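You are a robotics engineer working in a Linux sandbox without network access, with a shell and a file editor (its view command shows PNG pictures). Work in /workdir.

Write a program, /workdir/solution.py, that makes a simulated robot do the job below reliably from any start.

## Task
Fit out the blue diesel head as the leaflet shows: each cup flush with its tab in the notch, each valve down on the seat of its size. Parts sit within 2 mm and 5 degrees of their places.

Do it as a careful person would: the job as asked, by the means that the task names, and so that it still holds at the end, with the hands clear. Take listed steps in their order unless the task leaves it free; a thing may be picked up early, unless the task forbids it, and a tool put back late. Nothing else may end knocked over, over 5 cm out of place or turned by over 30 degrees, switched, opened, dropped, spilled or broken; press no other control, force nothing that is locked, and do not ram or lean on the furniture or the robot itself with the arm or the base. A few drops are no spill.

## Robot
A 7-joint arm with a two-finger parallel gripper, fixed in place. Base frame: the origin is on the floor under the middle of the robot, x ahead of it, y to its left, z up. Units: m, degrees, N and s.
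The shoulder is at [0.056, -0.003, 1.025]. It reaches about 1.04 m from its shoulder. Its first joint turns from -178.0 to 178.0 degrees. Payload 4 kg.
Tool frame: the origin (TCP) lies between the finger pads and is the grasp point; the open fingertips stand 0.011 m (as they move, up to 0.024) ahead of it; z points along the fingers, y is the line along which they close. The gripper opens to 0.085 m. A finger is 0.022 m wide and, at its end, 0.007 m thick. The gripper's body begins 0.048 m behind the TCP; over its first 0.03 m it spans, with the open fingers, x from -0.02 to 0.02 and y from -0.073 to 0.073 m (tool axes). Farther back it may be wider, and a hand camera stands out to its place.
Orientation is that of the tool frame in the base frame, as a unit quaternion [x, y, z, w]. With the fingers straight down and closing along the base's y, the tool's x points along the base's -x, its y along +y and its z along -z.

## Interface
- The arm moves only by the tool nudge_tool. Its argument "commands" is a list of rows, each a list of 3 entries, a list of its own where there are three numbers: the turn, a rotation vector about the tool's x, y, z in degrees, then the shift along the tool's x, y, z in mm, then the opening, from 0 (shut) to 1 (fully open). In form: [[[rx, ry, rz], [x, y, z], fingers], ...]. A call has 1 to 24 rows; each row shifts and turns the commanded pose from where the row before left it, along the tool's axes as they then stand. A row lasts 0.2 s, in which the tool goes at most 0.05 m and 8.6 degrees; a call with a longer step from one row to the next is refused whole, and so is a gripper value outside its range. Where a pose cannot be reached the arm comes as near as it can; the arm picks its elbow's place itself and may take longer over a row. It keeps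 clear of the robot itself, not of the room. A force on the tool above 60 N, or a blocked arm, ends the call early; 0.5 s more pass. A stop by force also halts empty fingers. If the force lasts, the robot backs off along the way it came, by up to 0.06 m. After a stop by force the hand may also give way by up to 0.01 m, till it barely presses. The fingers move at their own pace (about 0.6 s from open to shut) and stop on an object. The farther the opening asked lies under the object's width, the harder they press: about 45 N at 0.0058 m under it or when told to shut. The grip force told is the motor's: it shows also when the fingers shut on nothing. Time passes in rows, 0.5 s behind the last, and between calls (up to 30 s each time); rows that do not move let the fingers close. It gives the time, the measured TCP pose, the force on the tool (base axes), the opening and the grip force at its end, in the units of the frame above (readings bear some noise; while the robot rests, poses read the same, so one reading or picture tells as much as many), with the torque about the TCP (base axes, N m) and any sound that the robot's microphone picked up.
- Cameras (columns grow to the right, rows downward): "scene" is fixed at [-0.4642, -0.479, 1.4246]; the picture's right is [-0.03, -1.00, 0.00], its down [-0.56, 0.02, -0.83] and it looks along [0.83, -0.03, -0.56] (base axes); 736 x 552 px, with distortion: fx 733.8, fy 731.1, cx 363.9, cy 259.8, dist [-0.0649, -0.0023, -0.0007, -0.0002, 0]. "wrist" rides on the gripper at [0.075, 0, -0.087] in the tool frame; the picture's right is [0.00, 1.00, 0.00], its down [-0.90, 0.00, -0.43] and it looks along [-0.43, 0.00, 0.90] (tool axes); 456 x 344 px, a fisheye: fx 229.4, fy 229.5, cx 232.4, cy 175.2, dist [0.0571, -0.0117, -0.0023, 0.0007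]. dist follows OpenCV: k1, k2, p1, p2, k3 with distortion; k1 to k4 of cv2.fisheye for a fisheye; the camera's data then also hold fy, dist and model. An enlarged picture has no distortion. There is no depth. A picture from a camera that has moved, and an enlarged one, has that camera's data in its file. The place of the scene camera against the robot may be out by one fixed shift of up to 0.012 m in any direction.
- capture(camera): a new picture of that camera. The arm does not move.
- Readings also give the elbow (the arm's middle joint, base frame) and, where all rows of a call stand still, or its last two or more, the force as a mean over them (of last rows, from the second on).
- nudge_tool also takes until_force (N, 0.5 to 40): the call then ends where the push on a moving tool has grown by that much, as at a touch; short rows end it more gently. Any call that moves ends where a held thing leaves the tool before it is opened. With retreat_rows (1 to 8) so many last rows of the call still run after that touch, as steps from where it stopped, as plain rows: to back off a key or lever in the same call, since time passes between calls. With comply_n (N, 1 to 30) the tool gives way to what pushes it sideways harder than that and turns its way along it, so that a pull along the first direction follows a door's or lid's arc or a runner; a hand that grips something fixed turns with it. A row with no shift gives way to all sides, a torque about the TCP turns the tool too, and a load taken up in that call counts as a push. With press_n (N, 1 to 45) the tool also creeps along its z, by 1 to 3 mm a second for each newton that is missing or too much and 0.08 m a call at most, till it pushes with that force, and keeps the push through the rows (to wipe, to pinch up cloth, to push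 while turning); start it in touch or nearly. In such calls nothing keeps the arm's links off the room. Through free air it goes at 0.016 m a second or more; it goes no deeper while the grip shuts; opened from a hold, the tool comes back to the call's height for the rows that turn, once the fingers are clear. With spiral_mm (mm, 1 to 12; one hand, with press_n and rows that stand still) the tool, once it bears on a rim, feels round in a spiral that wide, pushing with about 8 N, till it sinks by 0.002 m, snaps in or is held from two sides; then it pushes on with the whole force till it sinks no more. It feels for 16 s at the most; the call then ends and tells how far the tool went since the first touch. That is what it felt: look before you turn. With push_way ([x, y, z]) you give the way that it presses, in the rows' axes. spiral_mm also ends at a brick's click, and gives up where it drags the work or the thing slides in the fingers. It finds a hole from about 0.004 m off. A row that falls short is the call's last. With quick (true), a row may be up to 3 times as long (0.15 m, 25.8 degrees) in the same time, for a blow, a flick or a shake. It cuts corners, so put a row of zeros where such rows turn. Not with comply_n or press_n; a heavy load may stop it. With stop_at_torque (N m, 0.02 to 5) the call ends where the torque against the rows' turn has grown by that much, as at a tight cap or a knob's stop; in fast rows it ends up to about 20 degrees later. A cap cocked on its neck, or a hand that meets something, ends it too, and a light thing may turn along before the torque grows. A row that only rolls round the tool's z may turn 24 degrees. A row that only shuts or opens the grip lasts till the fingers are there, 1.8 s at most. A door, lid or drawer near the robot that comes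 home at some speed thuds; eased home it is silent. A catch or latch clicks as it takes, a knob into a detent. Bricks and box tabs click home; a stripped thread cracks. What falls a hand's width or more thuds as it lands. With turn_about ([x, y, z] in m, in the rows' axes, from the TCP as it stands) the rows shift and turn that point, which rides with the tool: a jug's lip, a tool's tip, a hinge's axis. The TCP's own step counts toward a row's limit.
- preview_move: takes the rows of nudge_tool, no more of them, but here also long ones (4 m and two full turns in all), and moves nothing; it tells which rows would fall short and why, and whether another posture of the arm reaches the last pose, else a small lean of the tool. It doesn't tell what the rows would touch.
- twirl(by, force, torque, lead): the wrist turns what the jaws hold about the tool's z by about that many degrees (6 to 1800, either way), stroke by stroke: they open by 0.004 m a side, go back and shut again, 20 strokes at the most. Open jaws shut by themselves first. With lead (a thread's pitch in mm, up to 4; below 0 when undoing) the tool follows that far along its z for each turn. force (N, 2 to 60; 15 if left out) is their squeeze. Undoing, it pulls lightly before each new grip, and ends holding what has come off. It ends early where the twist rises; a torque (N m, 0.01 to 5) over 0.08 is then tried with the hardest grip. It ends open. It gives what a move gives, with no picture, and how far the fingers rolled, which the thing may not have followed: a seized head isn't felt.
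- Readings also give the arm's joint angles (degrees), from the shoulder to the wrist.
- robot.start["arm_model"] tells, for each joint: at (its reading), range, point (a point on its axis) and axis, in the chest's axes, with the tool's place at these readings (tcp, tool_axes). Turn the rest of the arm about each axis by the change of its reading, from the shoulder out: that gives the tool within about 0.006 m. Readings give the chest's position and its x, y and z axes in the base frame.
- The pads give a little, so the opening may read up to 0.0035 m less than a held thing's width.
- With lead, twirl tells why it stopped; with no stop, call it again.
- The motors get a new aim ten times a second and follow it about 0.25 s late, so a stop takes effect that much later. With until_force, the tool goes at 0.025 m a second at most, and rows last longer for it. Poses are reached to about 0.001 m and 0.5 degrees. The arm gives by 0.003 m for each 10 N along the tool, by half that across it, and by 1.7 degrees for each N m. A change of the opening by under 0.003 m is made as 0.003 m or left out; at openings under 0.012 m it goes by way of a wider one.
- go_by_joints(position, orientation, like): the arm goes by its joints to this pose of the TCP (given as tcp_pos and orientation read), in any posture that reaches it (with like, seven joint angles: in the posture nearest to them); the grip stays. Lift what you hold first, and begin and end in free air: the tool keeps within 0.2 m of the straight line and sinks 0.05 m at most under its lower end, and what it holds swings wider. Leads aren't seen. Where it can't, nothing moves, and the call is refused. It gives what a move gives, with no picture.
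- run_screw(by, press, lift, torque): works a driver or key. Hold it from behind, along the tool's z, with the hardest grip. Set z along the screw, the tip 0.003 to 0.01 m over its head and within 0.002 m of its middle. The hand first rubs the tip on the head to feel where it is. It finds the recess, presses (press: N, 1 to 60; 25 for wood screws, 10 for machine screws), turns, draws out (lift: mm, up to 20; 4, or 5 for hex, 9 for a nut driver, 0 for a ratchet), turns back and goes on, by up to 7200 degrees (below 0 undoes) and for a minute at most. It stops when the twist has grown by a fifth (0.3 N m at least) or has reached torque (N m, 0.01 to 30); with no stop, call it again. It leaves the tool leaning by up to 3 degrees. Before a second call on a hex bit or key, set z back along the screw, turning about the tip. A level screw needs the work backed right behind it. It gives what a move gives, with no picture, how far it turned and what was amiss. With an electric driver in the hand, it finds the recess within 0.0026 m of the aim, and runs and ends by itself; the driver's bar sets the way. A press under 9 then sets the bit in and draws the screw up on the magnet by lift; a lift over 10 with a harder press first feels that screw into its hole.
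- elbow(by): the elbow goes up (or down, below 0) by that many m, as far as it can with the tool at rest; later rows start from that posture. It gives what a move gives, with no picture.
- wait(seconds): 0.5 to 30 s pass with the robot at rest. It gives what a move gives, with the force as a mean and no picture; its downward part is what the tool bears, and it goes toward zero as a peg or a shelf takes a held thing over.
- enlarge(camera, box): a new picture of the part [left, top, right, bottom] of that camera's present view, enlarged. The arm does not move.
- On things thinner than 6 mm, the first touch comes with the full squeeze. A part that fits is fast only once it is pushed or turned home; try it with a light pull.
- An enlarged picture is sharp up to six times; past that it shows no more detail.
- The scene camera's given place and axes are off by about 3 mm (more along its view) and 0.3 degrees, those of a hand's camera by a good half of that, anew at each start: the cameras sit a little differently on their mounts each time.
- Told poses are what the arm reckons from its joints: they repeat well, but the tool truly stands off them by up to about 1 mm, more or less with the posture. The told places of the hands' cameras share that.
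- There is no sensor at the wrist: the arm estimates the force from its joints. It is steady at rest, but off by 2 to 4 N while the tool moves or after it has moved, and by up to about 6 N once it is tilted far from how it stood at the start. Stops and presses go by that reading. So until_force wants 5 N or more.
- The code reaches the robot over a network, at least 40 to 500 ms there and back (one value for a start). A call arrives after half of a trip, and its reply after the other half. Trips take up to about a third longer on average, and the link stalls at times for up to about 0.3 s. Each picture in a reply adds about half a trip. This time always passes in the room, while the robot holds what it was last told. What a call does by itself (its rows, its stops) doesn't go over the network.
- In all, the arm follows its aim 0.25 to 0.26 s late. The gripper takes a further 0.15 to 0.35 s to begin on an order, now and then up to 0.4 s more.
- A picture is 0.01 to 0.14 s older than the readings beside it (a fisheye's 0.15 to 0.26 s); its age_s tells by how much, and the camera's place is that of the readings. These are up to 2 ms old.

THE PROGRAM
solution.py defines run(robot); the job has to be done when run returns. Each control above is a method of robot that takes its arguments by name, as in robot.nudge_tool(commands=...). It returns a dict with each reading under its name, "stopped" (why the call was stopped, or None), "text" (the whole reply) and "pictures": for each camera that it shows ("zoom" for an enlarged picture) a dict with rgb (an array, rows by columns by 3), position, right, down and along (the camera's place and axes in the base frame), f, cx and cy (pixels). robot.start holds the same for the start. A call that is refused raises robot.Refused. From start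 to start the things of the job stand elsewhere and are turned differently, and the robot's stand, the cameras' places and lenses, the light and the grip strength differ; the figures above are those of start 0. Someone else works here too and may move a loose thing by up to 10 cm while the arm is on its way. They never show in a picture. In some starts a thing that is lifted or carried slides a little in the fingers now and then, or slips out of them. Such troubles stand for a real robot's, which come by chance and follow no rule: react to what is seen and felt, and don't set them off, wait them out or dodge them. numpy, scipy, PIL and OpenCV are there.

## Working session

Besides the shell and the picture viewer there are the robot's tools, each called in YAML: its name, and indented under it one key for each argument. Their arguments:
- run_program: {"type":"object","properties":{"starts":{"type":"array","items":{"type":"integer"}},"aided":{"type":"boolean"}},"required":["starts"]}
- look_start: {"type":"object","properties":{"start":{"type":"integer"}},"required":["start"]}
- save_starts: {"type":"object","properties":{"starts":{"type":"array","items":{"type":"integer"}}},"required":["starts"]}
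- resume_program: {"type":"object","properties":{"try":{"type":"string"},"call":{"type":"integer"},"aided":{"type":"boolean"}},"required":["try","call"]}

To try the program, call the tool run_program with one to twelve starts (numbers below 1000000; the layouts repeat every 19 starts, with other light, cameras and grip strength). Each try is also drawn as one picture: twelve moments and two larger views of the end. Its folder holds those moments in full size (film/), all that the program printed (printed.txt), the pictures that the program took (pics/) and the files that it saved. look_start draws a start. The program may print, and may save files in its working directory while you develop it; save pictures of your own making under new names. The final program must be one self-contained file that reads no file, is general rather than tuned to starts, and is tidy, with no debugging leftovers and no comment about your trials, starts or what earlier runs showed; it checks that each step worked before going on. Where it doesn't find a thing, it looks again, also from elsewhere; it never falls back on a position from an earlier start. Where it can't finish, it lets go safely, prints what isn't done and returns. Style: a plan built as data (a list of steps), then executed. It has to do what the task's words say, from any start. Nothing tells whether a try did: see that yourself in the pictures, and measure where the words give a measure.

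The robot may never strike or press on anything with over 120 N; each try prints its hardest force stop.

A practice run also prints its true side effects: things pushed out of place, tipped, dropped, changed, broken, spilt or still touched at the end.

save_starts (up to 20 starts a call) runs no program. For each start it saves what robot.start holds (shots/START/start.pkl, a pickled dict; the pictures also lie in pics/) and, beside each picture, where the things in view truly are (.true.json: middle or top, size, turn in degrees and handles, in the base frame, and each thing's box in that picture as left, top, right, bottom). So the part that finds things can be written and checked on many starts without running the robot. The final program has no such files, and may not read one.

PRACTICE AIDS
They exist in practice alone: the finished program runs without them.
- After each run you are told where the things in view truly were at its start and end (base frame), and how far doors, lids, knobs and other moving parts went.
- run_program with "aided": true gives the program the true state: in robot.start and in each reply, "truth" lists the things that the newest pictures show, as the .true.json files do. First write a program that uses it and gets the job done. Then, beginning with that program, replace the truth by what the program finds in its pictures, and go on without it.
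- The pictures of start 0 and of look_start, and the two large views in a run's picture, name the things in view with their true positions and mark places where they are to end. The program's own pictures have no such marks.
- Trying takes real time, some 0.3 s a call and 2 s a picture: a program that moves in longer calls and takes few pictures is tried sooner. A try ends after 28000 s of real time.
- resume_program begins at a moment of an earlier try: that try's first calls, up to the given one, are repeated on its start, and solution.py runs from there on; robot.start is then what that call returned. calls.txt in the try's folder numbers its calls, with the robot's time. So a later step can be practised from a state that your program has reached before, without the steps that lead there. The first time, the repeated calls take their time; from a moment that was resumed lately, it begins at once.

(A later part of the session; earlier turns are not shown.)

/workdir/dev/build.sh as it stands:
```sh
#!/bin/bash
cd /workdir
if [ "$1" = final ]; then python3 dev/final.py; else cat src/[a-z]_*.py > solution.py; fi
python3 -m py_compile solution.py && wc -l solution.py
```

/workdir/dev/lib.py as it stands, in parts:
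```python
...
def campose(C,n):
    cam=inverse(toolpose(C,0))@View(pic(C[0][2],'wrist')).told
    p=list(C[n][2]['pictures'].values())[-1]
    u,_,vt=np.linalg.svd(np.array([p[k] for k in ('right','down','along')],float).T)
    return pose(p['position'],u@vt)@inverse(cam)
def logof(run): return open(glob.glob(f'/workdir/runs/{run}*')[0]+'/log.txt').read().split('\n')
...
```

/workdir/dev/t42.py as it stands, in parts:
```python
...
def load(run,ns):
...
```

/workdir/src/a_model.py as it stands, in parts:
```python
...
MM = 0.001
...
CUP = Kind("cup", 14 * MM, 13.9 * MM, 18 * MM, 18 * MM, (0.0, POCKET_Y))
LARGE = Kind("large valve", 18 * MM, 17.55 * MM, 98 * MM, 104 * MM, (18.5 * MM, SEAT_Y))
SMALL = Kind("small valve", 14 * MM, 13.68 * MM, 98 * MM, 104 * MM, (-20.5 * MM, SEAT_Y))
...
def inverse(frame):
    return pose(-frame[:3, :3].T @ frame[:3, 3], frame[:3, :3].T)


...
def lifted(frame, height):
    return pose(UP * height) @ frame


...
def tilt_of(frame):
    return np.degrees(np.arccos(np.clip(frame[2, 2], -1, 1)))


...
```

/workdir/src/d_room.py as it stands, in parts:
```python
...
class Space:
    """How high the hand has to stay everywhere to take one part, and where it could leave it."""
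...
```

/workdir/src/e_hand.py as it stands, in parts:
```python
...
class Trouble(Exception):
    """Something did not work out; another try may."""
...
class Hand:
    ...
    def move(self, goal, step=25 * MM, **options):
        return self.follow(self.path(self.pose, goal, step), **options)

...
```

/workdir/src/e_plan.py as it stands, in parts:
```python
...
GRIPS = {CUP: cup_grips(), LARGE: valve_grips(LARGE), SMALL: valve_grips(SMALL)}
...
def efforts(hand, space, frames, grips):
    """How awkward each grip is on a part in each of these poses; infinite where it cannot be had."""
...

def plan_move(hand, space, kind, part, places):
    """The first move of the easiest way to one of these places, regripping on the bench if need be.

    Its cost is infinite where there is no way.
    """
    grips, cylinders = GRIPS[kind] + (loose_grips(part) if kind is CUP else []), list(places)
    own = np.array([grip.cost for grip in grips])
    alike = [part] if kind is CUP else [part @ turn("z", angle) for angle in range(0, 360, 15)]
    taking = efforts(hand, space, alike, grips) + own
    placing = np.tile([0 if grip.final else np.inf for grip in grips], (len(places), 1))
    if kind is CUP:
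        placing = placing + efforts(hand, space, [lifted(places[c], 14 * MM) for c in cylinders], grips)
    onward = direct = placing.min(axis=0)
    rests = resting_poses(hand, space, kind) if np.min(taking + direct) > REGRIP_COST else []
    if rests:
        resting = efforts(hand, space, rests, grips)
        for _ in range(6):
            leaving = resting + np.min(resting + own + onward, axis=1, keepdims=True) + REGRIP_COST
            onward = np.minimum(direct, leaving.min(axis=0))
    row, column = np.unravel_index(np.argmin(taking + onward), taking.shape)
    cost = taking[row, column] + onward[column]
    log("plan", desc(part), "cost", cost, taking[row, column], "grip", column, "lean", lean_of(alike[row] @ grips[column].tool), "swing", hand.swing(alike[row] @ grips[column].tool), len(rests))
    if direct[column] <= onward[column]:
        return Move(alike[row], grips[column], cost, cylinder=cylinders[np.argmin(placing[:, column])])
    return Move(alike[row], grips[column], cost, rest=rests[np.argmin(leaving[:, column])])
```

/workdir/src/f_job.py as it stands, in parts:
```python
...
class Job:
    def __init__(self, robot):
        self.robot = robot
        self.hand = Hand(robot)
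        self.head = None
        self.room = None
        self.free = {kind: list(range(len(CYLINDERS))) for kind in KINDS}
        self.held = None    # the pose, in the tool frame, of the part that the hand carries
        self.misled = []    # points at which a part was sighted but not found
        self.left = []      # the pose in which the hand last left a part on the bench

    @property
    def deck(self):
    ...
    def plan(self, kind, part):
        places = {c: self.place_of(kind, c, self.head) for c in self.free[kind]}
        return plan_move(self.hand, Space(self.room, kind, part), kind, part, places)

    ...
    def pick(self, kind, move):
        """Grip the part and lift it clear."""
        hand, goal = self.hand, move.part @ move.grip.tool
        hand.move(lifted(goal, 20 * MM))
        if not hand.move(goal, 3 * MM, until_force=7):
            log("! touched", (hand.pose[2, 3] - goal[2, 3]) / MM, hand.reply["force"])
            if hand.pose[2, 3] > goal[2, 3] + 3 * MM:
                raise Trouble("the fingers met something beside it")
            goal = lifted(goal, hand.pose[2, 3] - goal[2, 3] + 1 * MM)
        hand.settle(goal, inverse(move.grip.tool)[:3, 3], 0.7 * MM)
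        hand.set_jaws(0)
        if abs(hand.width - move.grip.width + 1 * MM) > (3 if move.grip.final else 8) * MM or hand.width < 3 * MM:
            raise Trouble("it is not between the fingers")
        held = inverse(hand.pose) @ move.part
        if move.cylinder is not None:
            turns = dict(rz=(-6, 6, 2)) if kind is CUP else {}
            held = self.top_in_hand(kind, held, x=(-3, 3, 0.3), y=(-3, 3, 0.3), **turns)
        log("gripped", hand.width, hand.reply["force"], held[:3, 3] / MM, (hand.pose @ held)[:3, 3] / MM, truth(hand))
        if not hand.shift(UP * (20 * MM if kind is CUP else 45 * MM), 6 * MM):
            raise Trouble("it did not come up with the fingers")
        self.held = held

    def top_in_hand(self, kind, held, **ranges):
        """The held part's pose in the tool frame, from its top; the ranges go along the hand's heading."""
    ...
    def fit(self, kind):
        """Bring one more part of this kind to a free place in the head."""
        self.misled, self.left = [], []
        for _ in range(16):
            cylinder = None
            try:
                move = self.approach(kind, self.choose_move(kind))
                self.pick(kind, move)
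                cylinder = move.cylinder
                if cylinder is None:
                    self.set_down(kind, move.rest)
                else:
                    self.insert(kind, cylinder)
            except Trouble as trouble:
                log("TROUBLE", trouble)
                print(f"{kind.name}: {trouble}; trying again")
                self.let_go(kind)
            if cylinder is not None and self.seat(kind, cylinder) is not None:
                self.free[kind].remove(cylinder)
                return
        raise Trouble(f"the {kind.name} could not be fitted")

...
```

View /workdir/pics/a.jpg

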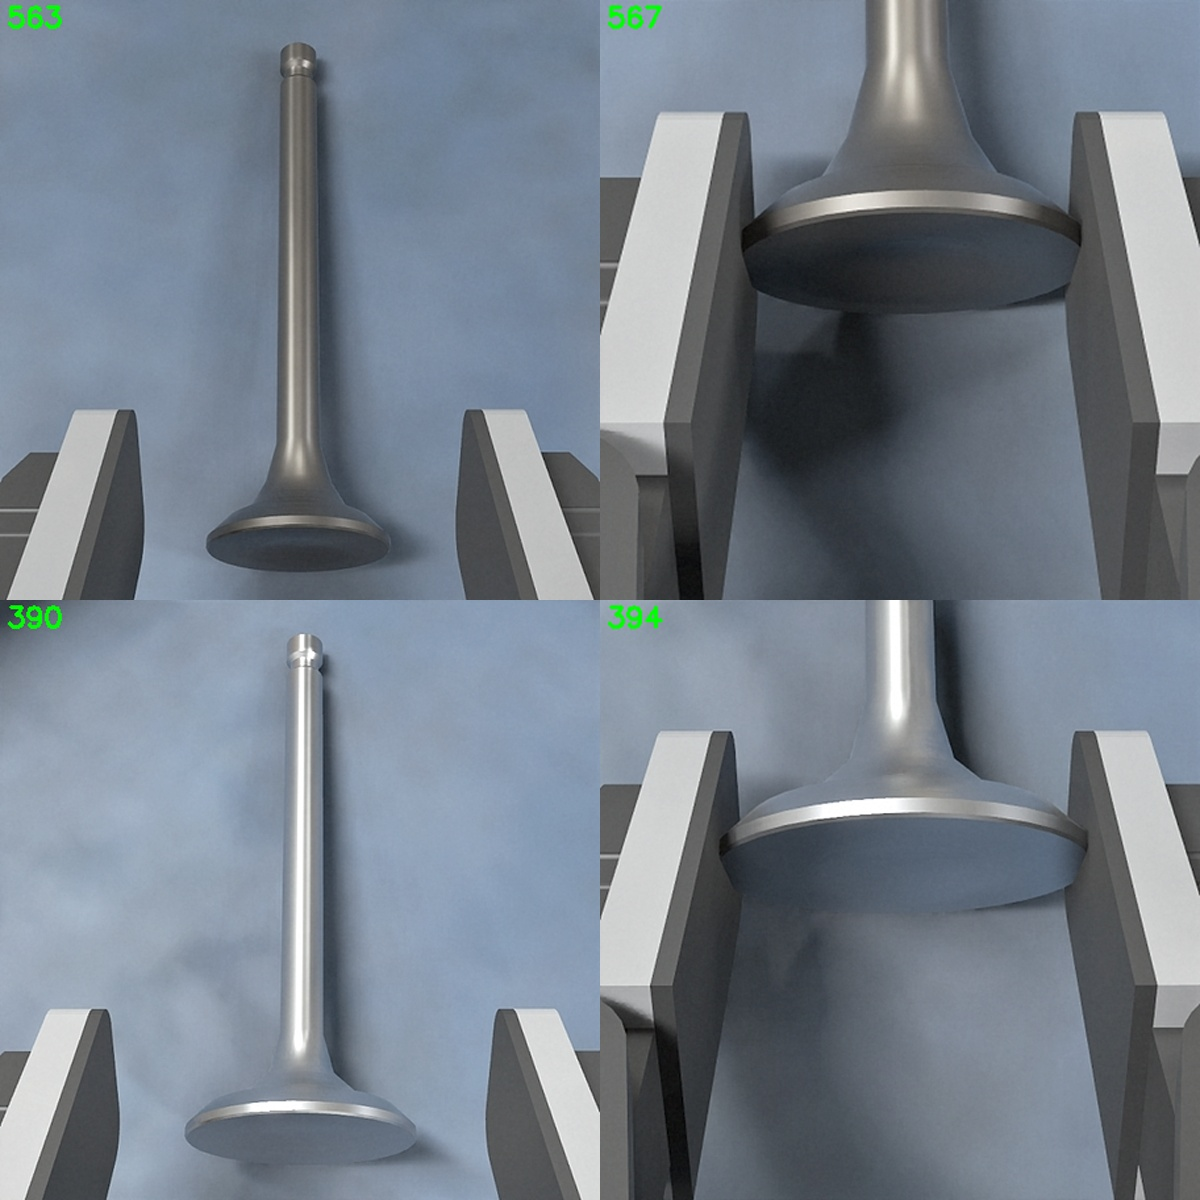

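```bash
cd /workdir/dev && cat t42.py | head -30; cat ../src/b_view.py
```

```text
from lib import *
def load(run,ns):
    C,mount,head=setup(run)
    class R: start=dict(C[0][2],pictures={k:pic(C[0][2],k) for k in ('scene','wrist')})
    hand=Hand(R); hand.mount=mount
    views=[]
    for n in ns:
        hand.width=[c[2]['width'] for c in C[:n] if 'width' in c[2]][-1]
        views.append(hand.masked(pic(C[n][2])))
    return C,hand,head,views
def mapimg(room,sp,pts=None,k=3):
    h=np.clip((sp.ceilings[0]-room.bench)*2000,0,255)
    im=np.dstack([room.bare*120,h,np.clip(sp.open*2500,0,255)]).astype(np.uint8)
    im=cv2.resize(im,None,fx=k,fy=k,interpolation=cv2.INTER_NEAREST)
    if pts is not None:
        r,c=room.cells(pts)
        for p,rr,cc in zip(pts,r,c):
            n=sum(p[2]<ce[rr,cc]+1*MM for ce in sp.ceilings)
            cv2.circle(im,(int(cc*k+1),int(rr*k+1)),2 if n else 1,(0,0,255) if n else (255,255,255),-1)
    return im[::-1]
if __name__=='__main__':
    C,hand,head,views=load(sys.argv[1],map(int,sys.argv[2:]))
    room=Room(head,views)
    part=room.upright[CUP][-1]
    sp=Space(room,CUP,part)
    G=[g for g in GRIPS[CUP] if g.final]
    t=efforts(hand,sp,[part],G)[0]; p=efforts(hand,sp,[lifted(head@level((CYLINDERS[c],POCKET_Y,0),90),14*MM) for c in range(3)],G)
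    for g,a,b in zip(G,t,p.T):
        T=part@g.tool
        if np.isfinite(a) or np.isfinite(b).any(): print('yaw %.0f lean %.0f swing %.0f'%(yaw_of(T),lean_of(T)*np.sign(g.tool[2,0]),hand.swing(T)),round(a,1),np.round(b,1))

# ---------------------------------------------------------------- pictures

class View:
    """A picture with its camera. `mount` corrects the camera's told pose."""

    def __init__(self, picture, mount=np.eye(4)):
        self.rgb = np.asarray(picture["rgb"], np.float32)
        u, _, vt = np.linalg.svd(np.array([picture[k] for k in ("right", "down", "along")], float).T)
        self.told = pose(picture["position"], u @ vt)
        self.pose = self.told @ mount
        self.focal = np.array([picture["f"], picture.get("fy", picture["f"])], float)
        self.centre = np.array([picture["cx"], picture["cy"]], float)
        self.lens = picture.get("model")
        self.dist = np.array(picture.get("dist", []), float)
        self.free = np.ones(self.rgb.shape[:2], np.uint8)
        if self.lens == "fisheye":
            lit = cv2.blur(self.rgb.max(axis=2), (5, 5)) > 4
            self.free = cv2.erode(lit.astype(np.uint8), np.ones((5, 5)))
        self.whole = self.free
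        self.blurred = {}

    @property
    def eye(self):
        return self.pose[:3, 3]

    def project(self, points):
        local = (np.asarray(points, float) - self.eye) @ self.pose[:3, :3]
        if self.lens == "fisheye":
            off = np.hypot(local[..., 0], local[..., 1]) + 1e-12
            angle = np.minimum(np.arctan2(off, local[..., 2]), 1.5)
            bent = angle * np.polyval(np.r_[self.dist[3::-1], 1], angle ** 2)
            flat = local[..., :2] * (bent / off)[..., None]
        else:
            flat = local[..., :2] / np.maximum(local[..., 2:], 1e-3)
            if self.dist.any():
                k1, k2, p1, p2, k3 = self.dist
                x, y = flat[..., 0], flat[..., 1]
                r2 = np.minimum(x * x + y * y, 1.0)
                gain = 1 + k1 * r2 + k2 * r2 ** 2 + k3 * r2 ** 3
                flat = np.stack([x * gain + 2 * p1 * x * y + p2 * (r2 + 2 * x * x),
                                 y * gain + p1 * (r2 + 2 * y * y) + 2 * p2 * x * y], -1)
        return flat * self.focal + self.centre

    def sample(self, image, pixels, how=cv2.INTER_LINEAR):
        """The image's values at a two-dimensional array of pixel places."""
        pixels = np.clip(pixels, -1e4, 1e4).astype(np.float32)
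        return cv2.remap(image, pixels[..., 0], pixels[..., 1], how)

    def without(self, things):
        """The same view, less what lies behind the hull of each of these sets of points."""
        view = copy.copy(self)
        view.free = self.free.copy()
        for points in things:
            hull = cv2.convexHull(np.clip(self.project(points), -1e4, 1e4).astype(np.int32))
            cv2.fillConvexPoly(view.free, hull, 0)
        return view

    def layers(self, blur):
        """Brightness and two colour differences in linear light, in which blur leaves edges in place."""
        blur = round(blur, 1)
        if blur not in self.blurred:
            light = ((self.rgb + 4) / 128) ** 2.2
            layers = np.dstack([light.mean(axis=2), 0.7 * (light[..., 0] - light[..., 2]),
                                0.5 * (light[..., 1] - light[..., 0])])
            self.blurred[blur] = cv2.GaussianBlur(layers, (0, 0), blur)
        return self.blurred[blur]

    def pixel_size(self, point):
        return np.linalg.norm(point - self.eye) / self.focal[0]


class Chart:
    """A picture laid onto a level plane: a map of all that lies at one height."""

    def __init__(self, view, middle, half, cell):
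        count = int(half / cell)
        steps = np.arange(-count, count + 1) * cell
        x, y = np.meshgrid(steps, steps)
        self.points = np.stack([x, y, 0 * x], -1) + middle
        pixels = view.project(self.points)
        shrink = cell / view.pixel_size(middle)
        rgb = cv2.GaussianBlur(view.rgb, (0, 0), 0.4 * shrink) if shrink > 1.5 else view.rgb
        self.rgb = view.sample(rgb, pixels)
        self.seen = view.sample(view.free, pixels, cv2.INTER_NEAREST).astype(np.float32)
        self.cell = cell

    def grid(self, half):
        count = int(half / self.cell)
        return np.meshgrid(*[np.arange(-count, count + 1) * self.cell] * 2)

    def match(self, image, pattern, half, yaws, noise, least_seen=0.6):
        """Normalised correlation with a turned pattern: the best score and yaw for each cell."""
        x, y = self.grid(half)
        image = image * self.seen
        best, best_yaw = np.full(image.shape, -1.0), np.zeros(image.shape)

        def spread(layer, kernel):
            return cv2.filter2D(layer, -1, kernel.astype(np.float32), borderType=cv2.BORDER_CONSTANT)

        for yaw in yaws:
            c, s, _ = heading(yaw)
            value, weight = pattern(c * x + s * y, c * y - s * x)
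            value = cv2.GaussianBlur(value.astype(np.float32), (0, 0), 0.7)
            weight = weight / weight.sum()
            share = np.maximum(spread(self.seen, weight), 1e-3)
            mean, own = spread(image, weight) / share, spread(self.seen, weight * value) / share
            spreads = np.maximum(spread(image * image, weight) / share - mean ** 2, 0) + noise ** 2
            own_spread = np.maximum(spread(self.seen, weight * value ** 2) / share - own ** 2, 1e-3)
            score = (spread(image, weight * value) / share - mean * own) / np.sqrt(spreads * own_spread)
            score = np.where(share > least_seen, score * np.sqrt(share), -1)
            best_yaw[score > best] = yaw
            best = np.maximum(best, score)
        return best, best_yaw

    def peaks(self, score, least, apart):
        """Cells where the score peaks, the best first."""
        top = ndimage.maximum_filter(score, 2 * int(apart / self.cell) + 1)
        cells = zip(*np.nonzero((score == top) & (score > least)))
        return sorted(cells, key=lambda cell: -score[cell])


def brightness(rgb):
    return np.log(rgb.mean(axis=-1) + 12)


def warmth(rgb):
    return (rgb[..., 0] + rgb[..., 1] - 2 * rgb[..., 2]) / (rgb.sum(axis=-1) + 30)


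# ---------------------------------------------------------------- fitting outlines to edges
# An outline is an array of rows: point (3), direction along the edge (3), and a sign that is
# 1 where the picture must be brighter to the right of that direction, seen from above,
# -1 where it must be darker and 0 where it may be either.

AXES = ("x", "y", "z", "rx", "ry", "rz")
MM_AND_DEGREES = np.r_[[MM] * 3, [np.radians(1)] * 3]


def arc(x, y, z, radius, count, sign=0, start=0, end=360):
    angle = np.radians(start + (np.arange(count) + 0.5) / count * (end - start))
    c, s, one = np.cos(angle), np.sin(angle), np.ones(count)
    return np.stack([x + radius * c, y + radius * s, z * one, -s, c, 0 * one, sign * one], 1)


def line(start, end, count, sign=0):
    start, end = np.array(start, float), np.array(end, float)
    points = start + ((np.arange(count) + 0.5) / count)[:, None] * (end - start)
    return np.c_[points, np.tile(np.r_[unit(end - start), sign], (count, 1))]


def moved(frame, outline):
    return np.c_[carry(frame, outline[:, :3]), outline[:, 3:6] @ frame[:3, :3].T, outline[:, 6]]


def trace(view, frames, outline):
    """The outline's pixels in one or many frames, with the directions along and across it."""
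    spin = np.swapaxes(frames[..., :3, :3], -1, -2)
    points = outline[:, :3] @ spin + frames[..., None, :3, 3]
    pixels = view.project(points)
    along = unit(view.project(points + 1e-4 * outline[:, 3:6] @ spin) - pixels)
    return pixels, along, np.stack([-along[..., 1], along[..., 0]], -1)


def edge_strength(slope, light, sign):
    """How marked a change of light is to the eye; zero where it runs the wrong way."""
    return 2.6 * np.linalg.norm(slope, axis=-1) / (light + 0.01) ** 0.77 * (slope[..., 0] * sign >= 0)


def edge_scores(view, outline, frames, step):
    """For many frames, about `step` apart: how well the outline lies on edges, from 0 to 1."""
    frames = np.array(frames)
    blur = max(0.7 * step / view.pixel_size(frames[0, :3, 3]), 0.8)
    layers, scores = view.layers(blur), []
    for some in np.array_split(frames, len(frames) // 1000 + 1):
        pixels, along, normal = trace(view, some, outline)
        right, left, ahead, behind = (view.sample(layers, pixels + blur * way)
                                      for way in (normal, -normal, along, -along))
        light = (right[..., 0] + left[..., 0]) / 2
        marked = edge_strength(right - left, light, outline[:, 6]) - edge_strength(ahead - behind, light, 0)
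        seen = view.sample(view.free, pixels, cv2.INTER_NEAREST)
        scores.append(np.sum(np.tanh(np.maximum(marked, 0) / 0.6) * seen, axis=1)
                      / np.maximum(seen.sum(axis=1), 0.7 * len(outline)))
    return np.concatenate(scores)


def find_edges(view, frame, outline, reach):
    """For each point of the outline: its pixel, its normal and the way to the best edge along it."""
    pixels, along, normal = trace(view, frame, outline)
    steps = np.arange(-reach - 1, reach + 1.01, 0.5)
    across = pixels[:, None] + steps[None, :, None] * normal[:, None]
    profile = sum(view.sample(view.layers(0.7), across + side * along[:, None]) for side in (-1.2, 0, 1.2)) / 3
    light = ndimage.uniform_filter1d(profile[..., 0], 25, axis=1)[:, 1:-1]
    strength = edge_strength(profile[:, 2:] - profile[:, :-2], light, outline[:, 6:])
    steps = steps[1:-1]
    rows = np.arange(len(outline))
    best = np.argmax((strength * np.exp(-0.5 * (steps / reach) ** 2))[:, 1:-1], axis=1) + 1
    before, top, after = (strength[rows, best + k] for k in (-1, 0, 1))
    shift = np.clip(0.5 * (before - after) / np.minimum(before - 2 * top + after, -1e-6), -1, 1)
    seen = view.sample(view.free, across, cv2.INTER_NEAREST).all(axis=1)
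    return pixels, normal, steps[best] + 0.5 * shift, top, seen


def fit_outline(sights, frame, doubt, reach):
    """Move a frame till its outlines lie on the edges in one or more pictures.

    `sights` pairs each view with its outline. `doubt` holds how far the frame may be off along and
    about its own axes (mm, degrees), `reach` how far an outline may be off (m). Gives the frame and
    the share of the outlines that fits.
    """
    scale = np.array(doubt, float) * MM_AND_DEGREES + 1e-9
    start, state = frame, np.zeros(6)
    reach = float(np.clip(reach / sights[0][0].pixel_size(frame[:3, 3]), 2, 24))
    for reach in np.r_[np.geomspace(reach, 2, 6), 2, 2]:
        edges = [find_edges(view, frame, outline, reach) for view, outline in sights]
        pixels, normal, offset, strength, seen = (np.concatenate(column) for column in zip(*edges))
        if seen.sum() < 20:
            return frame, 0.0
        trust = seen * np.clip(strength / 0.3, 0, 1) ** 2

        def misses(at):
            trial = start @ twist(at * scale)
            now = np.vstack([view.project(carry(trial, outline[:, :3])) for view, outline in sights])
            return np.sum((now - pixels) * normal, axis=1) - offset

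        miss = misses(state)
        slopes = np.stack([(misses(state + 1e-3 * e) - miss) * 1e3 for e in np.eye(6)], 1)
        step = np.zeros(6)
        for width in np.geomspace(reach, max(0.2 * reach, 0.4), 6):
            weight = trust / (1 + ((miss + slopes @ step) / width) ** 2) ** 2 / max(0.25 * reach, 0.6) ** 2
            step = -np.linalg.solve(slopes.T @ (slopes * weight[:, None]) + np.eye(6),
                                    slopes.T @ (miss * weight) + state)
        state = state + step
        frame = start @ twist(state * scale)
    fits = seen & (np.abs(misses(state)) < 1.2) & (strength > 0.12)
    return frame, fits.sum() / max(seen.sum(), 0.25 * len(seen))


def trial_moves(ranges):
    """All shifts (mm) and turns (degrees) in ranges (low, high, step), named as in AXES."""
    moves = np.stack(np.meshgrid(*[span(*ranges.get(name, (0, 0, 1))) for name in AXES]), -1)
    moves = moves.reshape(-1, 6) * MM_AND_DEGREES
    trials = np.tile(np.eye(4), (len(moves), 1, 1))
    trials[:, :3, 3] = moves[:, :3]
    trials[:, :3, :3] = Rotation.from_rotvec(moves[:, 3:]).as_matrix()
    return trials


def locate(view, outline, frame, ranges, pivot=None):
    """Try a frame at all moves in these ranges, then fit it finely; gives it with its edge score.

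    The moves go along and about the axes of `pivot`, or else the frame's own.
    """
    pivot = frame if pivot is None else pivot
    inner = inverse(pivot) @ frame
    outline, trials = moved(inner, outline), pivot @ trial_moves(ranges)
    steps = [ranges.get(name, (0, 0, 0))[2] for name in AXES]
    best = trials[np.argmax(edge_scores(view, outline, trials, max(*steps[:3], 0.3) * MM))]
    best, _ = fit_outline([(view, outline)], best, steps, 0.3 * MM)
    return best @ inner, edge_scores(view, outline, [best], 0.3 * MM)[0]
```

```bash
cd /workdir/dev && cat > t54.py <<'E'
from t42 import *
C,hand,head,views=load('020_start2',[567,394,592,617,644,669,695])
L=logof('020_start2')
class H:
    pass
for n,v,kind in zip([567,394,592,617,644,669,695],views,[SMALL,LARGE]+[SMALL]*5):
    tool=campose(C,n)
    held=inverse(GRIPS[kind][5].tool)
    job=Job.__new__(Job); h=H(); h.pose=tool; h.study=lambda p:copy.copy(v); job.hand=h
    for r in (dict(x=(-3,3,.3),y=(-3,3,.3)),dict(z=(-4,4,.3),y=(-3,3,.3)),dict(x=(-3,3,.4),z=(-4,4,.4),y=(-2,2,.4))):
        try: job.top_in_hand(kind,held,**r)
        except Trouble as t: pass
    print()
E
python3 t54.py
```

```text
top in hand [ 2.3042 -0.7195 -0.      0.      0.     -0.    ] 0.260
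top in hand [ 0.     -0.6587 -2.4948  0.      0.      0.    ] 0.773
top in hand [-0.5775 -0.6992 -2.6947  0.      0.      0.    ] 0.755

top in hand [ 3.6787 -0.8349 -0.      0.      0.     -0.    ] 0.224
top in hand [-0.     -0.8688 -3.0292  0.     -0.     -0.    ] 0.592
top in hand [-2.2662 -0.1772 -4.1177  0.     -0.     -0.    ] 0.576

top in hand [ 1.2209 -0.2209 -0.      0.      0.     -0.    ] 0.275
top in hand [ 0.     -0.352  -1.6797 -0.      0.      0.    ] 0.807
top in hand [ 1.2939 -0.2052 -1.2313  0.      0.     -0.    ] 0.808

top in hand [ 3.1935 -0.0602 -0.      0.      0.      0.    ] 0.253
top in hand [ 0.     -0.3645 -2.3229 -0.      0.     -0.    ] 0.810
top in hand [ 0.4728 -0.2921 -2.1606 -0.      0.      0.    ] 0.827

top in hand [ 2.8016  0.4217 -0.     -0.      0.     -0.    ] 0.257
top in hand [-0.     -0.4813 -2.3576  0.     -0.      0.    ] 0.779
top in hand [-1.0502 -0.5282 -2.7231  0.     -0.      0.    ] 0.781

top in hand [ 3.1256  0.2333 -0.     -0.      0.      0.    ] 0.263
top in hand [-0.     -0.4131 -2.5447  0.     -0.     -0.    ] 0.786
top in hand [-0.5249 -0.389  -2.7177  0.      0.      0.    ] 0.783

top in hand [ 3.0709 -0.4639 -0.      0.      0.      0.    ] 0.268
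top in hand [-0.     -0.3251 -2.7717  0.     -0.      0.    ] 0.819
top in hand [ 0.3712 -0.2669 -2.6371  0.      0.      0.    ] 0.830
```

```bash
cd /workdir && python3 - <<'E'
import re
p='src/f_job.py'; s=open(p).read()
s=s.replace('''            turns = dict(rz=(-6, 6, 2)) if kind is CUP else {}
            held = self.top_in_hand(kind, held, x=(-3, 3, 0.3), y=(-3, 3, 0.3), **turns)
''','''            ahead = dict(x=(-3, 3, 0.3)) if tilt_of(move.part) < 45 else dict(z=(-5, 5, 0.3))
            turns = dict(rz=(-6, 6, 2)) if kind is CUP else {}
            held = self.top_in_hand(kind, held, y=(-3, 3, 0.3), **ahead, **turns)
''')
s=s.replace('''        self.left = []      # the pose in which the hand last left a part on the bench
''','''        self.left = []      # the pose in which the hand last left a part on the bench
        self.failed = []    # tool poses in which taking a part did not work
''')
s=s.replace('''        return plan_move(self.hand, Space(self.room, kind, part), kind, part, places)''',
'''        return plan_move(self.hand, Space(self.room, kind, part), kind, part, places, self.failed)''')
s=s.replace('''        hand, goal = self.hand, move.part @ move.grip.tool
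        hand.move(lifted(goal, 20 * MM))
''','''        hand, goal = self.hand, move.part @ move.grip.tool
        self.failed.append(goal)
        hand.move(lifted(goal, 20 * MM))
''')
s=s.replace('''            raise Trouble("it did not come up with the fingers")
        self.held = held
''','''            raise Trouble("it did not come up with the fingers")
        self.held = held
        self.failed.pop()
''')
s=s.replace("self.misled, self.left = [], []","self.misled, self.left, self.failed = [], [], []")
open(p,'w').write(s)
p='src/e_plan.py'; s=open(p).read()
s=s.replace('''def plan_move(hand, space, kind, part, places):
    """The first move of the easiest way to one of these places, regripping on the bench if need be.

    Its cost is infinite where there is no way.
    """''','''def plan_move(hand, space, kind, part, places, failed):
    """The first move of the easiest way to one of these places, regripping on the bench if need be.

    Tool poses like those that have `failed` count as harder. The cost is infinite where there is no way.
    """''')
s=s.replace('''    taking = efforts(hand, space, alike, grips) + own
''','''    taking = efforts(hand, space, alike, grips) + own
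    for tool in failed:
        apart = inverse(tool) @ np.array(alike)[:, None] @ np.array([grip.tool for grip in grips])
        taking += 30 * ((np.linalg.norm(apart[..., :3, 3], axis=-1) < 10 * MM) & (apart[..., 0, 0] > 0.95))
''')
open(p,'w').write(s)
E
grep -n "plan_move" dev/t5[23].py | head; sed -n '/def pick/,/def top_in_hand/p' src/f_job.py
```

```text
dev/t52.py:17:        m=plan_move(hand,Space(room,CUP,part),CUP,part,places); out.append('%.0f'%m.cost)
dev/t53.py:15:        m=plan_move(hand,Space(room,CUP,part),CUP,part,places); out.append('%.0f'%m.cost)
    def pick(self, kind, move):
        """Grip the part and lift it clear."""
        hand, goal = self.hand, move.part @ move.grip.tool
        self.failed.append(goal)
        hand.move(lifted(goal, 20 * MM))
        if not hand.move(goal, 3 * MM, until_force=7):
            log("! touched", (hand.pose[2, 3] - goal[2, 3]) / MM, hand.reply["force"])
            if hand.pose[2, 3] > goal[2, 3] + 3 * MM:
                raise Trouble("the fingers met something beside it")
            goal = lifted(goal, hand.pose[2, 3] - goal[2, 3] + 1 * MM)
        hand.settle(goal, inverse(move.grip.tool)[:3, 3], 0.7 * MM)
        hand.set_jaws(0)
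        if abs(hand.width - move.grip.width + 1 * MM) > (3 if move.grip.final else 8) * MM or hand.width < 3 * MM:
            raise Trouble("it is not between the fingers")
        held = inverse(hand.pose) @ move.part
        if move.cylinder is not None:
            ahead = dict(x=(-3, 3, 0.3)) if tilt_of(move.part) < 45 else dict(z=(-5, 5, 0.3))
            turns = dict(rz=(-6, 6, 2)) if kind is CUP else {}
            held = self.top_in_hand(kind, held, y=(-3, 3, 0.3), **ahead, **turns)
        log("gripped", hand.width, hand.reply["force"], held[:3, 3] / MM, (hand.pose @ held)[:3, 3] / MM, truth(hand))
        if not hand.shift(UP * (20 * MM if kind is CUP else 45 * MM), 6 * MM):
            raise Trouble("it did not come up with the fingers")
        self.held = held
        self.failed.pop()

    def top_in_hand(self, kind, held, **ranges):
```

```bash
cd /workdir && sed -i 's/part,places)/part,places,[])/' dev/t52.py dev/t53.py && dev/build.sh && ls runs/020_start3 runs/020_start3/film
```

```text
1603 solution.py
runs/020_start3:
calls.pkl
calls.txt
film
film.png
log.txt
pics
printed.txt
solution.py

runs/020_start3/film:
00_0s.png
01_39s.png
02_81s.png
03_143s.png
04_202s.png
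05_296s.png
06_413s.png
07_572s.png
08_748s.png
09_924s.png
10_1079s.png
11_1206s.png
```

run_program:
  starts: [27,28,29,30,31,32,33,34,35,36]

```text
start 27: the program ran to its end; ended at 637 s after 381 calls; force stops 0; side effects: none; picture: runs/021_start27/film.png
truly, at the start (base frame, m): large intake valve middle [0.345, -0.441, 0.795], turned -128.0 degrees; small exhaust valve middle [0.379, -0.398, 0.795], turned -128.0 degrees; precombustion cup middle [0.236, -0.555, 0.749], turned -111.0 degrees; large intake valve middle [0.337, -0.364, 0.795], turned -128.0 degrees; small exhaust valve middle [0.311, -0.484, 0.795], turned -128.0 degrees; precombustion cup middle [0.15, -0.613, 0.749], turned -170.0 degrees; large intake valve middle [0.269, -0.45, 0.795], turned -128.0 degrees; small exhaust valve middle [0.303, -0.407, 0.795], turned -128.0 degrees; precombustion cup middle [0.068, -0.705, 0.749], turned -96.0 degrees
truly, at the end (base frame, m): large intake valve middle [0.404, -0.561, 0.806], turned -167.0 degrees; small exhaust valve middle [0.376, -0.589, 0.806], turned -180.0 degrees; precombustion cup middle [0.248, -0.658, 0.846], turned -134.0 degrees; large intake valve middle [0.29, -0.674, 0.806], turned 176.0 degrees; small exhaust valve middle [0.319, -0.645, 0.806], turned -153.0 degrees; precombustion cup middle [0.362, -0.545, 0.846], turned -137.0 degrees; large intake valve middle [0.347, -0.618, 0.806], turned -136.0 degrees; small exhaust valve middle [0.263, -0.702, 0.806], turned -147.0 degrees; precombustion cup middle [0.305, -0.602, 0.846], turned -135.0 degrees; leaflet middle [0.447, -0.763, 0.873], turned -136.0 degrees; valve block middle [0.324, -0.424, 0.76], turned -128.0 degrees
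All cups and valves are fitted.

start 28: the program ran to its end; ended at 503 s after 314 calls; force stops 0; side effects: none; picture: runs/021_start28/film.png
truly, at the start (base frame, m): large intake valve middle [0.318, -0.448, 0.795], turned -134.0 degrees; small exhaust valve middle [0.356, -0.409, 0.795], turned -134.0 degrees; precombustion cup middle [0.184, -0.517, 0.749], turned -77.0 degrees; large intake valve middle [0.318, -0.371, 0.795], turned -134.0 degrees; small exhaust valve middle [0.28, -0.488, 0.795], turned -134.0 degrees; precombustion cup middle [0.224, -0.557, 0.749], turned -136.0 degrees; large intake valve middle [0.241, -0.45, 0.795], turned -134.0 degrees; small exhaust valve middle [0.279, -0.411, 0.795], turned -134.0 degrees; precombustion cup middle [0.106, -0.696, 0.749], turned -93.0 degrees; valve block middle [0.299, -0.429, 0.76], turned -134.0 degrees
truly, at the end (base frame, m): large intake valve middle [0.404, -0.561, 0.806], turned -163.0 degrees; small exhaust valve middle [0.376, -0.589, 0.806], turned -149.0 degrees; precombustion cup middle [0.362, -0.545, 0.846], turned -135.0 degrees; large intake valve middle [0.347, -0.618, 0.806], turned -177.0 degrees; small exhaust valve middle [0.32, -0.645, 0.806], turned -155.0 degrees; precombustion cup middle [0.249, -0.658, 0.846], turned -136.0 degrees; large intake valve middle [0.29, -0.674, 0.806], turned -148.0 degrees; small exhaust valve middle [0.263, -0.702, 0.806], turned -155.0 degrees; precombustion cup middle [0.305, -0.602, 0.846], turned -134.0 degrees; leaflet middle [0.477, -0.73, 0.873], turned -138.0 degrees; valve block middle [0.299, -0.429, 0.76], turned -134.0 degrees
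All cups and valves are fitted.

start 29: the program ran to its end; ended at 908 s after 542 calls; force stops 0; side effects: none; picture: runs/021_start29/film.png
truly, at the start (base frame, m): large intake valve middle [0.303, -0.478, 0.795], turned -144.0 degrees; small exhaust valve middle [0.347, -0.445, 0.795], turned -144.0 degrees; precombustion cup middle [0.161, -0.555, 0.749], turned -105.0 degrees; large intake valve middle [0.315, -0.402, 0.795], turned -144.0 degrees; small exhaust valve middle [0.259, -0.511, 0.795], turned -144.0 degrees; precombustion cup middle [0.122, -0.593, 0.749], turned -152.0 degrees; large intake valve middle [0.227, -0.467, 0.795], turned -144.0 degrees; small exhaust valve middle [0.271, -0.435, 0.795], turned -144.0 degrees; precombustion cup middle [0.073, -0.638, 0.749], turned -44.0 degrees; valve block middle [0.287, -0.456, 0.76], turned -144.0 degrees
truly, at the end (base frame, m): large intake valve middle [0.347, -0.617, 0.806], turned 179.0 degrees; small exhaust valve middle [0.263, -0.702, 0.806], turned 177.0 degrees; precombustion cup middle [0.362, -0.545, 0.846], turned -138.0 degrees; large intake valve middle [0.29, -0.674, 0.806], turned 179.0 degrees; small exhaust valve middle [0.376, -0.589, 0.806], turned -138.0 degrees; precombustion cup middle [0.305, -0.602, 0.846], turned -135.0 degrees; large intake valve middle [0.404, -0.561, 0.806], turned -129.0 degrees; small exhaust valve middle [0.319, -0.645, 0.806], turned -177.0 degrees; precombustion cup middle [0.248, -0.658, 0.846], turned -133.0 degrees; leaflet middle [0.448, -0.752, 0.873], turned -133.0 degrees; valve block middle [0.287, -0.456, 0.76], turned -144.0 degrees
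cup: it is not where it was seen; trying again
cup: it is not where it was seen; trying again
cup: it is not where it was seen; trying again
cup: it is not where it was seen; trying again
All cups and valves are fitted.

start 30: the program ran to its end; ended at 481 s after 324 calls; force stops 0; side effects: none; picture: runs/021_start30/film.png
truly, at the start (base frame, m): large intake valve middle [0.324, -0.453, 0.795], turned -144.0 degrees; small exhaust valve middle [0.368, -0.421, 0.795], turned -144.0 degrees; precombustion cup middle [0.218, -0.576, 0.749], turned -99.0 degrees; large intake valve middle [0.336, -0.377, 0.795], turned -144.0 degrees; small exhaust valve middle [0.28, -0.486, 0.795], turned -144.0 degrees; precombustion cup middle [0.143, -0.56, 0.749], turned -134.0 degrees; large intake valve middle [0.248, -0.442, 0.795], turned -144.0 degrees; small exhaust valve middle [0.292, -0.41, 0.795], turned -144.0 degrees; precombustion cup middle [0.109, -0.692, 0.749], turned -98.0 degrees; valve block middle [0.308, -0.432, 0.76], turned -144.0 degrees
truly, at the end (base frame, m): large intake valve middle [0.347, -0.618, 0.806], turned -178.0 degrees; small exhaust valve middle [0.376, -0.589, 0.806], turned -168.0 degrees; precombustion cup middle [0.248, -0.658, 0.846], turned -134.0 degrees; large intake valve middle [0.29, -0.674, 0.806], turned 180.0 degrees; small exhaust valve middle [0.319, -0.645, 0.806], turned -179.0 degrees; precombustion cup middle [0.305, -0.602, 0.846], turned -135.0 degrees; large intake valve middle [0.404, -0.561, 0.806], turned 165.0 degrees; small exhaust valve middle [0.263, -0.702, 0.806], turned -178.0 degrees; precombustion cup middle [0.362, -0.545, 0.846], turned -136.0 degrees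; leaflet middle [0.467, -0.743, 0.873], turned -135.0 degrees; valve block middle [0.308, -0.432, 0.76], turned -144.0 degrees
All cups and valves are fitted.

start 31: the program ran to its end; ended at 798 s after 412 calls; force stops 0; side effects: none; picture: runs/021_start31/film.png
truly, at the start (base frame, m): large intake valve middle [0.32, -0.445, 0.795], turned -141.0 degrees; small exhaust valve middle [0.363, -0.41, 0.795], turned -141.0 degrees; precombustion cup middle [0.148, -0.719, 0.749], turned -120.0 degrees; large intake valve middle [0.329, -0.368, 0.795], turned -141.0 degrees; small exhaust valve middle [0.277, -0.479, 0.795], turned -141.0 degrees; precombustion cup middle [0.247, -0.551, 0.749], turned -166.0 degrees; large intake valve middle [0.243, -0.437, 0.795], turned -141.0 degrees; small exhaust valve middle [0.286, -0.403, 0.795], turned -141.0 degrees; precombustion cup middle [0.151, -0.605, 0.749], turned -107.0 degrees; valve block middle [0.303, -0.424, 0.76], turned -141.0 degrees
truly, at the end (base frame, m): large intake valve middle [0.347, -0.618, 0.806], turned -170.0 degrees; small exhaust valve middle [0.376, -0.589, 0.806], turned -164.0 degrees; precombustion cup middle [0.248, -0.659, 0.846], turned -132.0 degrees; large intake valve middle [0.29, -0.674, 0.806], turned -176.0 degrees; small exhaust valve middle [0.319, -0.645, 0.806], turned -180.0 degrees; precombustion cup middle [0.362, -0.545, 0.846], turned -138.0 degrees; large intake valve middle [0.403, -0.561, 0.806], turned -179.0 degrees; small exhaust valve middle [0.263, -0.702, 0.806], turned -178.0 degrees; precombustion cup middle [0.305, -0.602, 0.846], turned -133.0 degrees; leaflet middle [0.449, -0.754, 0.873], turned -133.0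 degrees; valve block middle [0.303, -0.424, 0.76], turned -141.0 degrees
cup: it is not seen between the fingers; trying again
cup: it is not seen between the fingers; trying again
cup: it is not where it was seen; trying again
All cups and valves are fitted.

start 32: the program ran to its end; ended at 531 s after 370 calls; force stops 0; side effects: none; picture: runs/021_start32/film.png
truly, at the start (base frame, m): large intake valve middle [0.331, -0.463, 0.795], turned -153.0 degrees; small exhaust valve middle [0.38, -0.438, 0.795], turned -153.0 degrees; precombustion cup middle [0.198, -0.569, 0.749], turned -88.0 degrees; large intake valve middle [0.356, -0.39, 0.795], turned -153.0 degrees; small exhaust valve middle [0.283, -0.488, 0.795], turned -153.0 degrees; precombustion cup middle [0.149, -0.629, 0.749], turned -175.0 degrees; large intake valve middle [0.258, -0.44, 0.795], turned -153.0 degrees; small exhaust valve middle [0.307, -0.415, 0.795], turned -153.0 degrees; precombustion cup middle [0.117, -0.768, 0.749], turned -43.0 degrees
truly, at the end (base frame, m): large intake valve middle [0.29, -0.674, 0.806], turned -168.0 degrees; small exhaust valve middle [0.376, -0.589, 0.806], turned -158.0 degrees; precombustion cup middle [0.248, -0.659, 0.846], turned -135.0 degrees; large intake valve middle [0.347, -0.618, 0.806], turned -180.0 degrees; small exhaust valve middle [0.319, -0.645, 0.806], turned -173.0 degrees; precombustion cup middle [0.361, -0.545, 0.846], turned -137.0 degrees; large intake valve middle [0.404, -0.561, 0.806], turned -154.0 degrees; small exhaust valve middle [0.263, -0.702, 0.806], turned -178.0 degrees; precombustion cup middle [0.305, -0.602, 0.846], turned -132.0 degrees; leaflet middle [0.458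, -0.744, 0.873], turned -135.0 degrees; valve block middle [0.319, -0.439, 0.76], turned -153.0 degrees
large valve: it did not come up with the fingers; trying again
All cups and valves are fitted.

start 33: the program ran to its end; ended at 730 s after 418 calls; force stops 0; side effects: none; picture: runs/021_start33/film.png
truly, at the start (base frame, m): large intake valve middle [0.36, -0.432, 0.795], turned -134.0 degrees; small exhaust valve middle [0.398, -0.393, 0.795], turned -134.0 degrees; precombustion cup middle [0.229, -0.549, 0.749], turned -112.0 degrees; large intake valve middle [0.36, -0.355, 0.795], turned -134.0 degrees; small exhaust valve middle [0.321, -0.472, 0.795], turned -134.0 degrees; precombustion cup middle [0.127, -0.715, 0.749], turned 179.0 degrees; large intake valve middle [0.283, -0.434, 0.795], turned -134.0 degrees; small exhaust valve middle [0.321, -0.395, 0.795], turned -134.0 degrees; precombustion cup middle [0.133, -0.581, 0.749], turned -95.0 degrees; valve block middle [0.341, -0.414, 0.76], turned -134.0 degrees
truly, at the end (base frame, m): large intake valve middle [0.347, -0.618, 0.806], turned -170.0 degrees; small exhaust valve middle [0.376, -0.589, 0.806], turned -164.0 degrees; precombustion cup middle [0.248, -0.658, 0.846], turned -134.0 degrees; large intake valve middle [0.291, -0.674, 0.806], turned -180.0 degrees; small exhaust valve middle [0.263, -0.702, 0.806], turned -150.0 degrees; precombustion cup middle [0.362, -0.545, 0.846], turned -134.0 degrees; large intake valve middle [0.403, -0.561, 0.806], turned -159.0 degrees; small exhaust valve middle [0.319, -0.645, 0.806], turned -140.0 degrees; precombustion cup middle [0.305, -0.602, 0.846], turned -133.0 degrees; leaflet middle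 [0.476, -0.725, 0.873], turned -137.0 degrees; valve block middle [0.34, -0.413, 0.76], turned -135.0 degrees
large valve: it is not seen between the fingers; trying again
large valve: it is not where it was seen; trying again
large valve: it is not where it was seen; trying again
All cups and valves are fitted.

start 34: the program ran to its end; ended at 513 s after 323 calls; force stops 0; side effects: none; picture: runs/021_start34/film.png
truly, at the start (base frame, m): large intake valve middle [0.355, -0.451, 0.795], turned -136.0 degrees; small exhaust valve middle [0.395, -0.413, 0.795], turned -136.0 degrees; precombustion cup middle [0.253, -0.516, 0.749], turned -124.0 degrees; large intake valve middle [0.357, -0.374, 0.795], turned -136.0 degrees; small exhaust valve middle [0.315, -0.489, 0.795], turned -136.0 degrees; precombustion cup middle [0.152, -0.631, 0.749], turned -126.0 degrees; large intake valve middle [0.278, -0.45, 0.795], turned -136.0 degrees; small exhaust valve middle [0.318, -0.412, 0.795], turned -136.0 degrees; precombustion cup middle [0.177, -0.562, 0.749], turned -87.0 degrees; valve block middle [0.336, -0.431, 0.76], turned -136.0 degrees
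truly, at the end (base frame, m): large intake valve middle [0.347, -0.618, 0.806], turned -149.0 degrees; small exhaust valve middle [0.376, -0.589, 0.806], turned -165.0 degrees; precombustion cup middle [0.362, -0.545, 0.846], turned -136.0 degrees; large intake valve middle [0.29, -0.674, 0.806], turned -178.0 degrees; small exhaust valve middle [0.319, -0.645, 0.806], turned -139.0 degrees; precombustion cup middle [0.248, -0.658, 0.846], turned -136.0 degrees; large intake valve middle [0.403, -0.561, 0.806], turned 151.0 degrees; small exhaust valve middle [0.263, -0.702, 0.806], turned -165.0 degrees; precombustion cup middle [0.305, -0.602, 0.846], turned -135.0 degrees; leaflet middle [0.464, -0.736, 0.873], turned -135.0 degrees; valve block middle [0.336, -0.431, 0.76], turned -136.0 degrees
All cups and valves are fitted.

start 35: the program ran to its end; ended at 566 s after 342 calls; force stops 0; side effects: none; picture: runs/021_start35/film.png
truly, at the start (base frame, m): large intake valve middle [0.357, -0.444, 0.795], turned -134.0 degrees; small exhaust valve middle [0.395, -0.404, 0.795], turned -134.0 degrees; precombustion cup middle [0.205, -0.534, 0.749], turned -114.0 degrees; large intake valve middle [0.356, -0.367, 0.795], turned -134.0 degrees; small exhaust valve middle [0.319, -0.484, 0.795], turned -134.0 degrees; precombustion cup middle [0.118, -0.609, 0.749], turned -130.0 degrees; large intake valve middle [0.28, -0.447, 0.795], turned -134.0 degrees; small exhaust valve middle [0.318, -0.407, 0.795], turned -134.0 degrees; precombustion cup middle [0.121, -0.788, 0.749], turned -65.0 degrees; valve block middle [0.337, -0.425, 0.76], turned -134.0 degrees
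truly, at the end (base frame, m): large intake valve middle [0.404, -0.561, 0.806], turned -150.0 degrees; small exhaust valve middle [0.376, -0.588, 0.806], turned -170.0 degrees; precombustion cup middle [0.305, -0.602, 0.846], turned -132.0 degrees; large intake valve middle [0.29, -0.674, 0.806], turned -177.0 degrees; small exhaust valve middle [0.319, -0.645, 0.806], turned -150.0 degrees; precombustion cup middle [0.248, -0.658, 0.846], turned -135.0 degrees; large intake valve middle [0.347, -0.617, 0.806], turned 150.0 degrees; small exhaust valve middle [0.263, -0.702, 0.806], turned -163.0 degrees; precombustion cup middle [0.361, -0.545, 0.846], turned -136.0 degrees; leaflet middle [0.483, -0.724, 0.873], turned -137.0 degrees; valve block middle [0.337, -0.425, 0.76], turned -134.0 degrees
cup: it is not where it was seen; trying again
All cups and valves are fitted.

start 36: the program ran to its end; ended at 561 s after 323 calls; force stops 0; side effects: none; picture: runs/021_start36/film.png
truly, at the start (base frame, m): large intake valve middle [0.347, -0.45, 0.795], turned -144.0 degrees; small exhaust valve middle [0.391, -0.418, 0.795], turned -144.0 degrees; precombustion cup middle [0.199, -0.564, 0.749], turned -100.0 degrees; large intake valve middle [0.359, -0.374, 0.795], turned -144.0 degrees; small exhaust valve middle [0.303, -0.483, 0.795], turned -144.0 degrees; precombustion cup middle [0.189, -0.762, 0.749], turned -136.0 degrees; large intake valve middle [0.271, -0.44, 0.795], turned -144.0 degrees; small exhaust valve middle [0.315, -0.407, 0.795], turned -144.0 degrees; precombustion cup middle [0.077, -0.717, 0.749], turned -107.0 degrees; valve block middle [0.331, -0.429, 0.76], turned -144.0 degrees
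truly, at the end (base frame, m): large intake valve middle [0.404, -0.561, 0.806], turned 73.0 degrees; small exhaust valve middle [0.376, -0.589, 0.806], turned -178.0 degrees; precombustion cup middle [0.249, -0.658, 0.846], turned -133.0 degrees; large intake valve middle [0.29, -0.674, 0.806], turned 180.0 degrees; small exhaust valve middle [0.319, -0.645, 0.806], turned -172.0 degrees; precombustion cup middle [0.361, -0.545, 0.846], turned -137.0 degrees; large intake valve middle [0.347, -0.617, 0.806], turned 153.0 degrees; small exhaust valve middle [0.263, -0.702, 0.806], turned 178.0 degrees; precombustion cup middle [0.305, -0.602, 0.846], turned -134.0 degrees; leaflet middle [0.452, -0.758, 0.873], turned -134.0 degrees; valve block middle [0.331, -0.429, 0.76], turned -144.0 degrees
All cups and valves are fitted.
```

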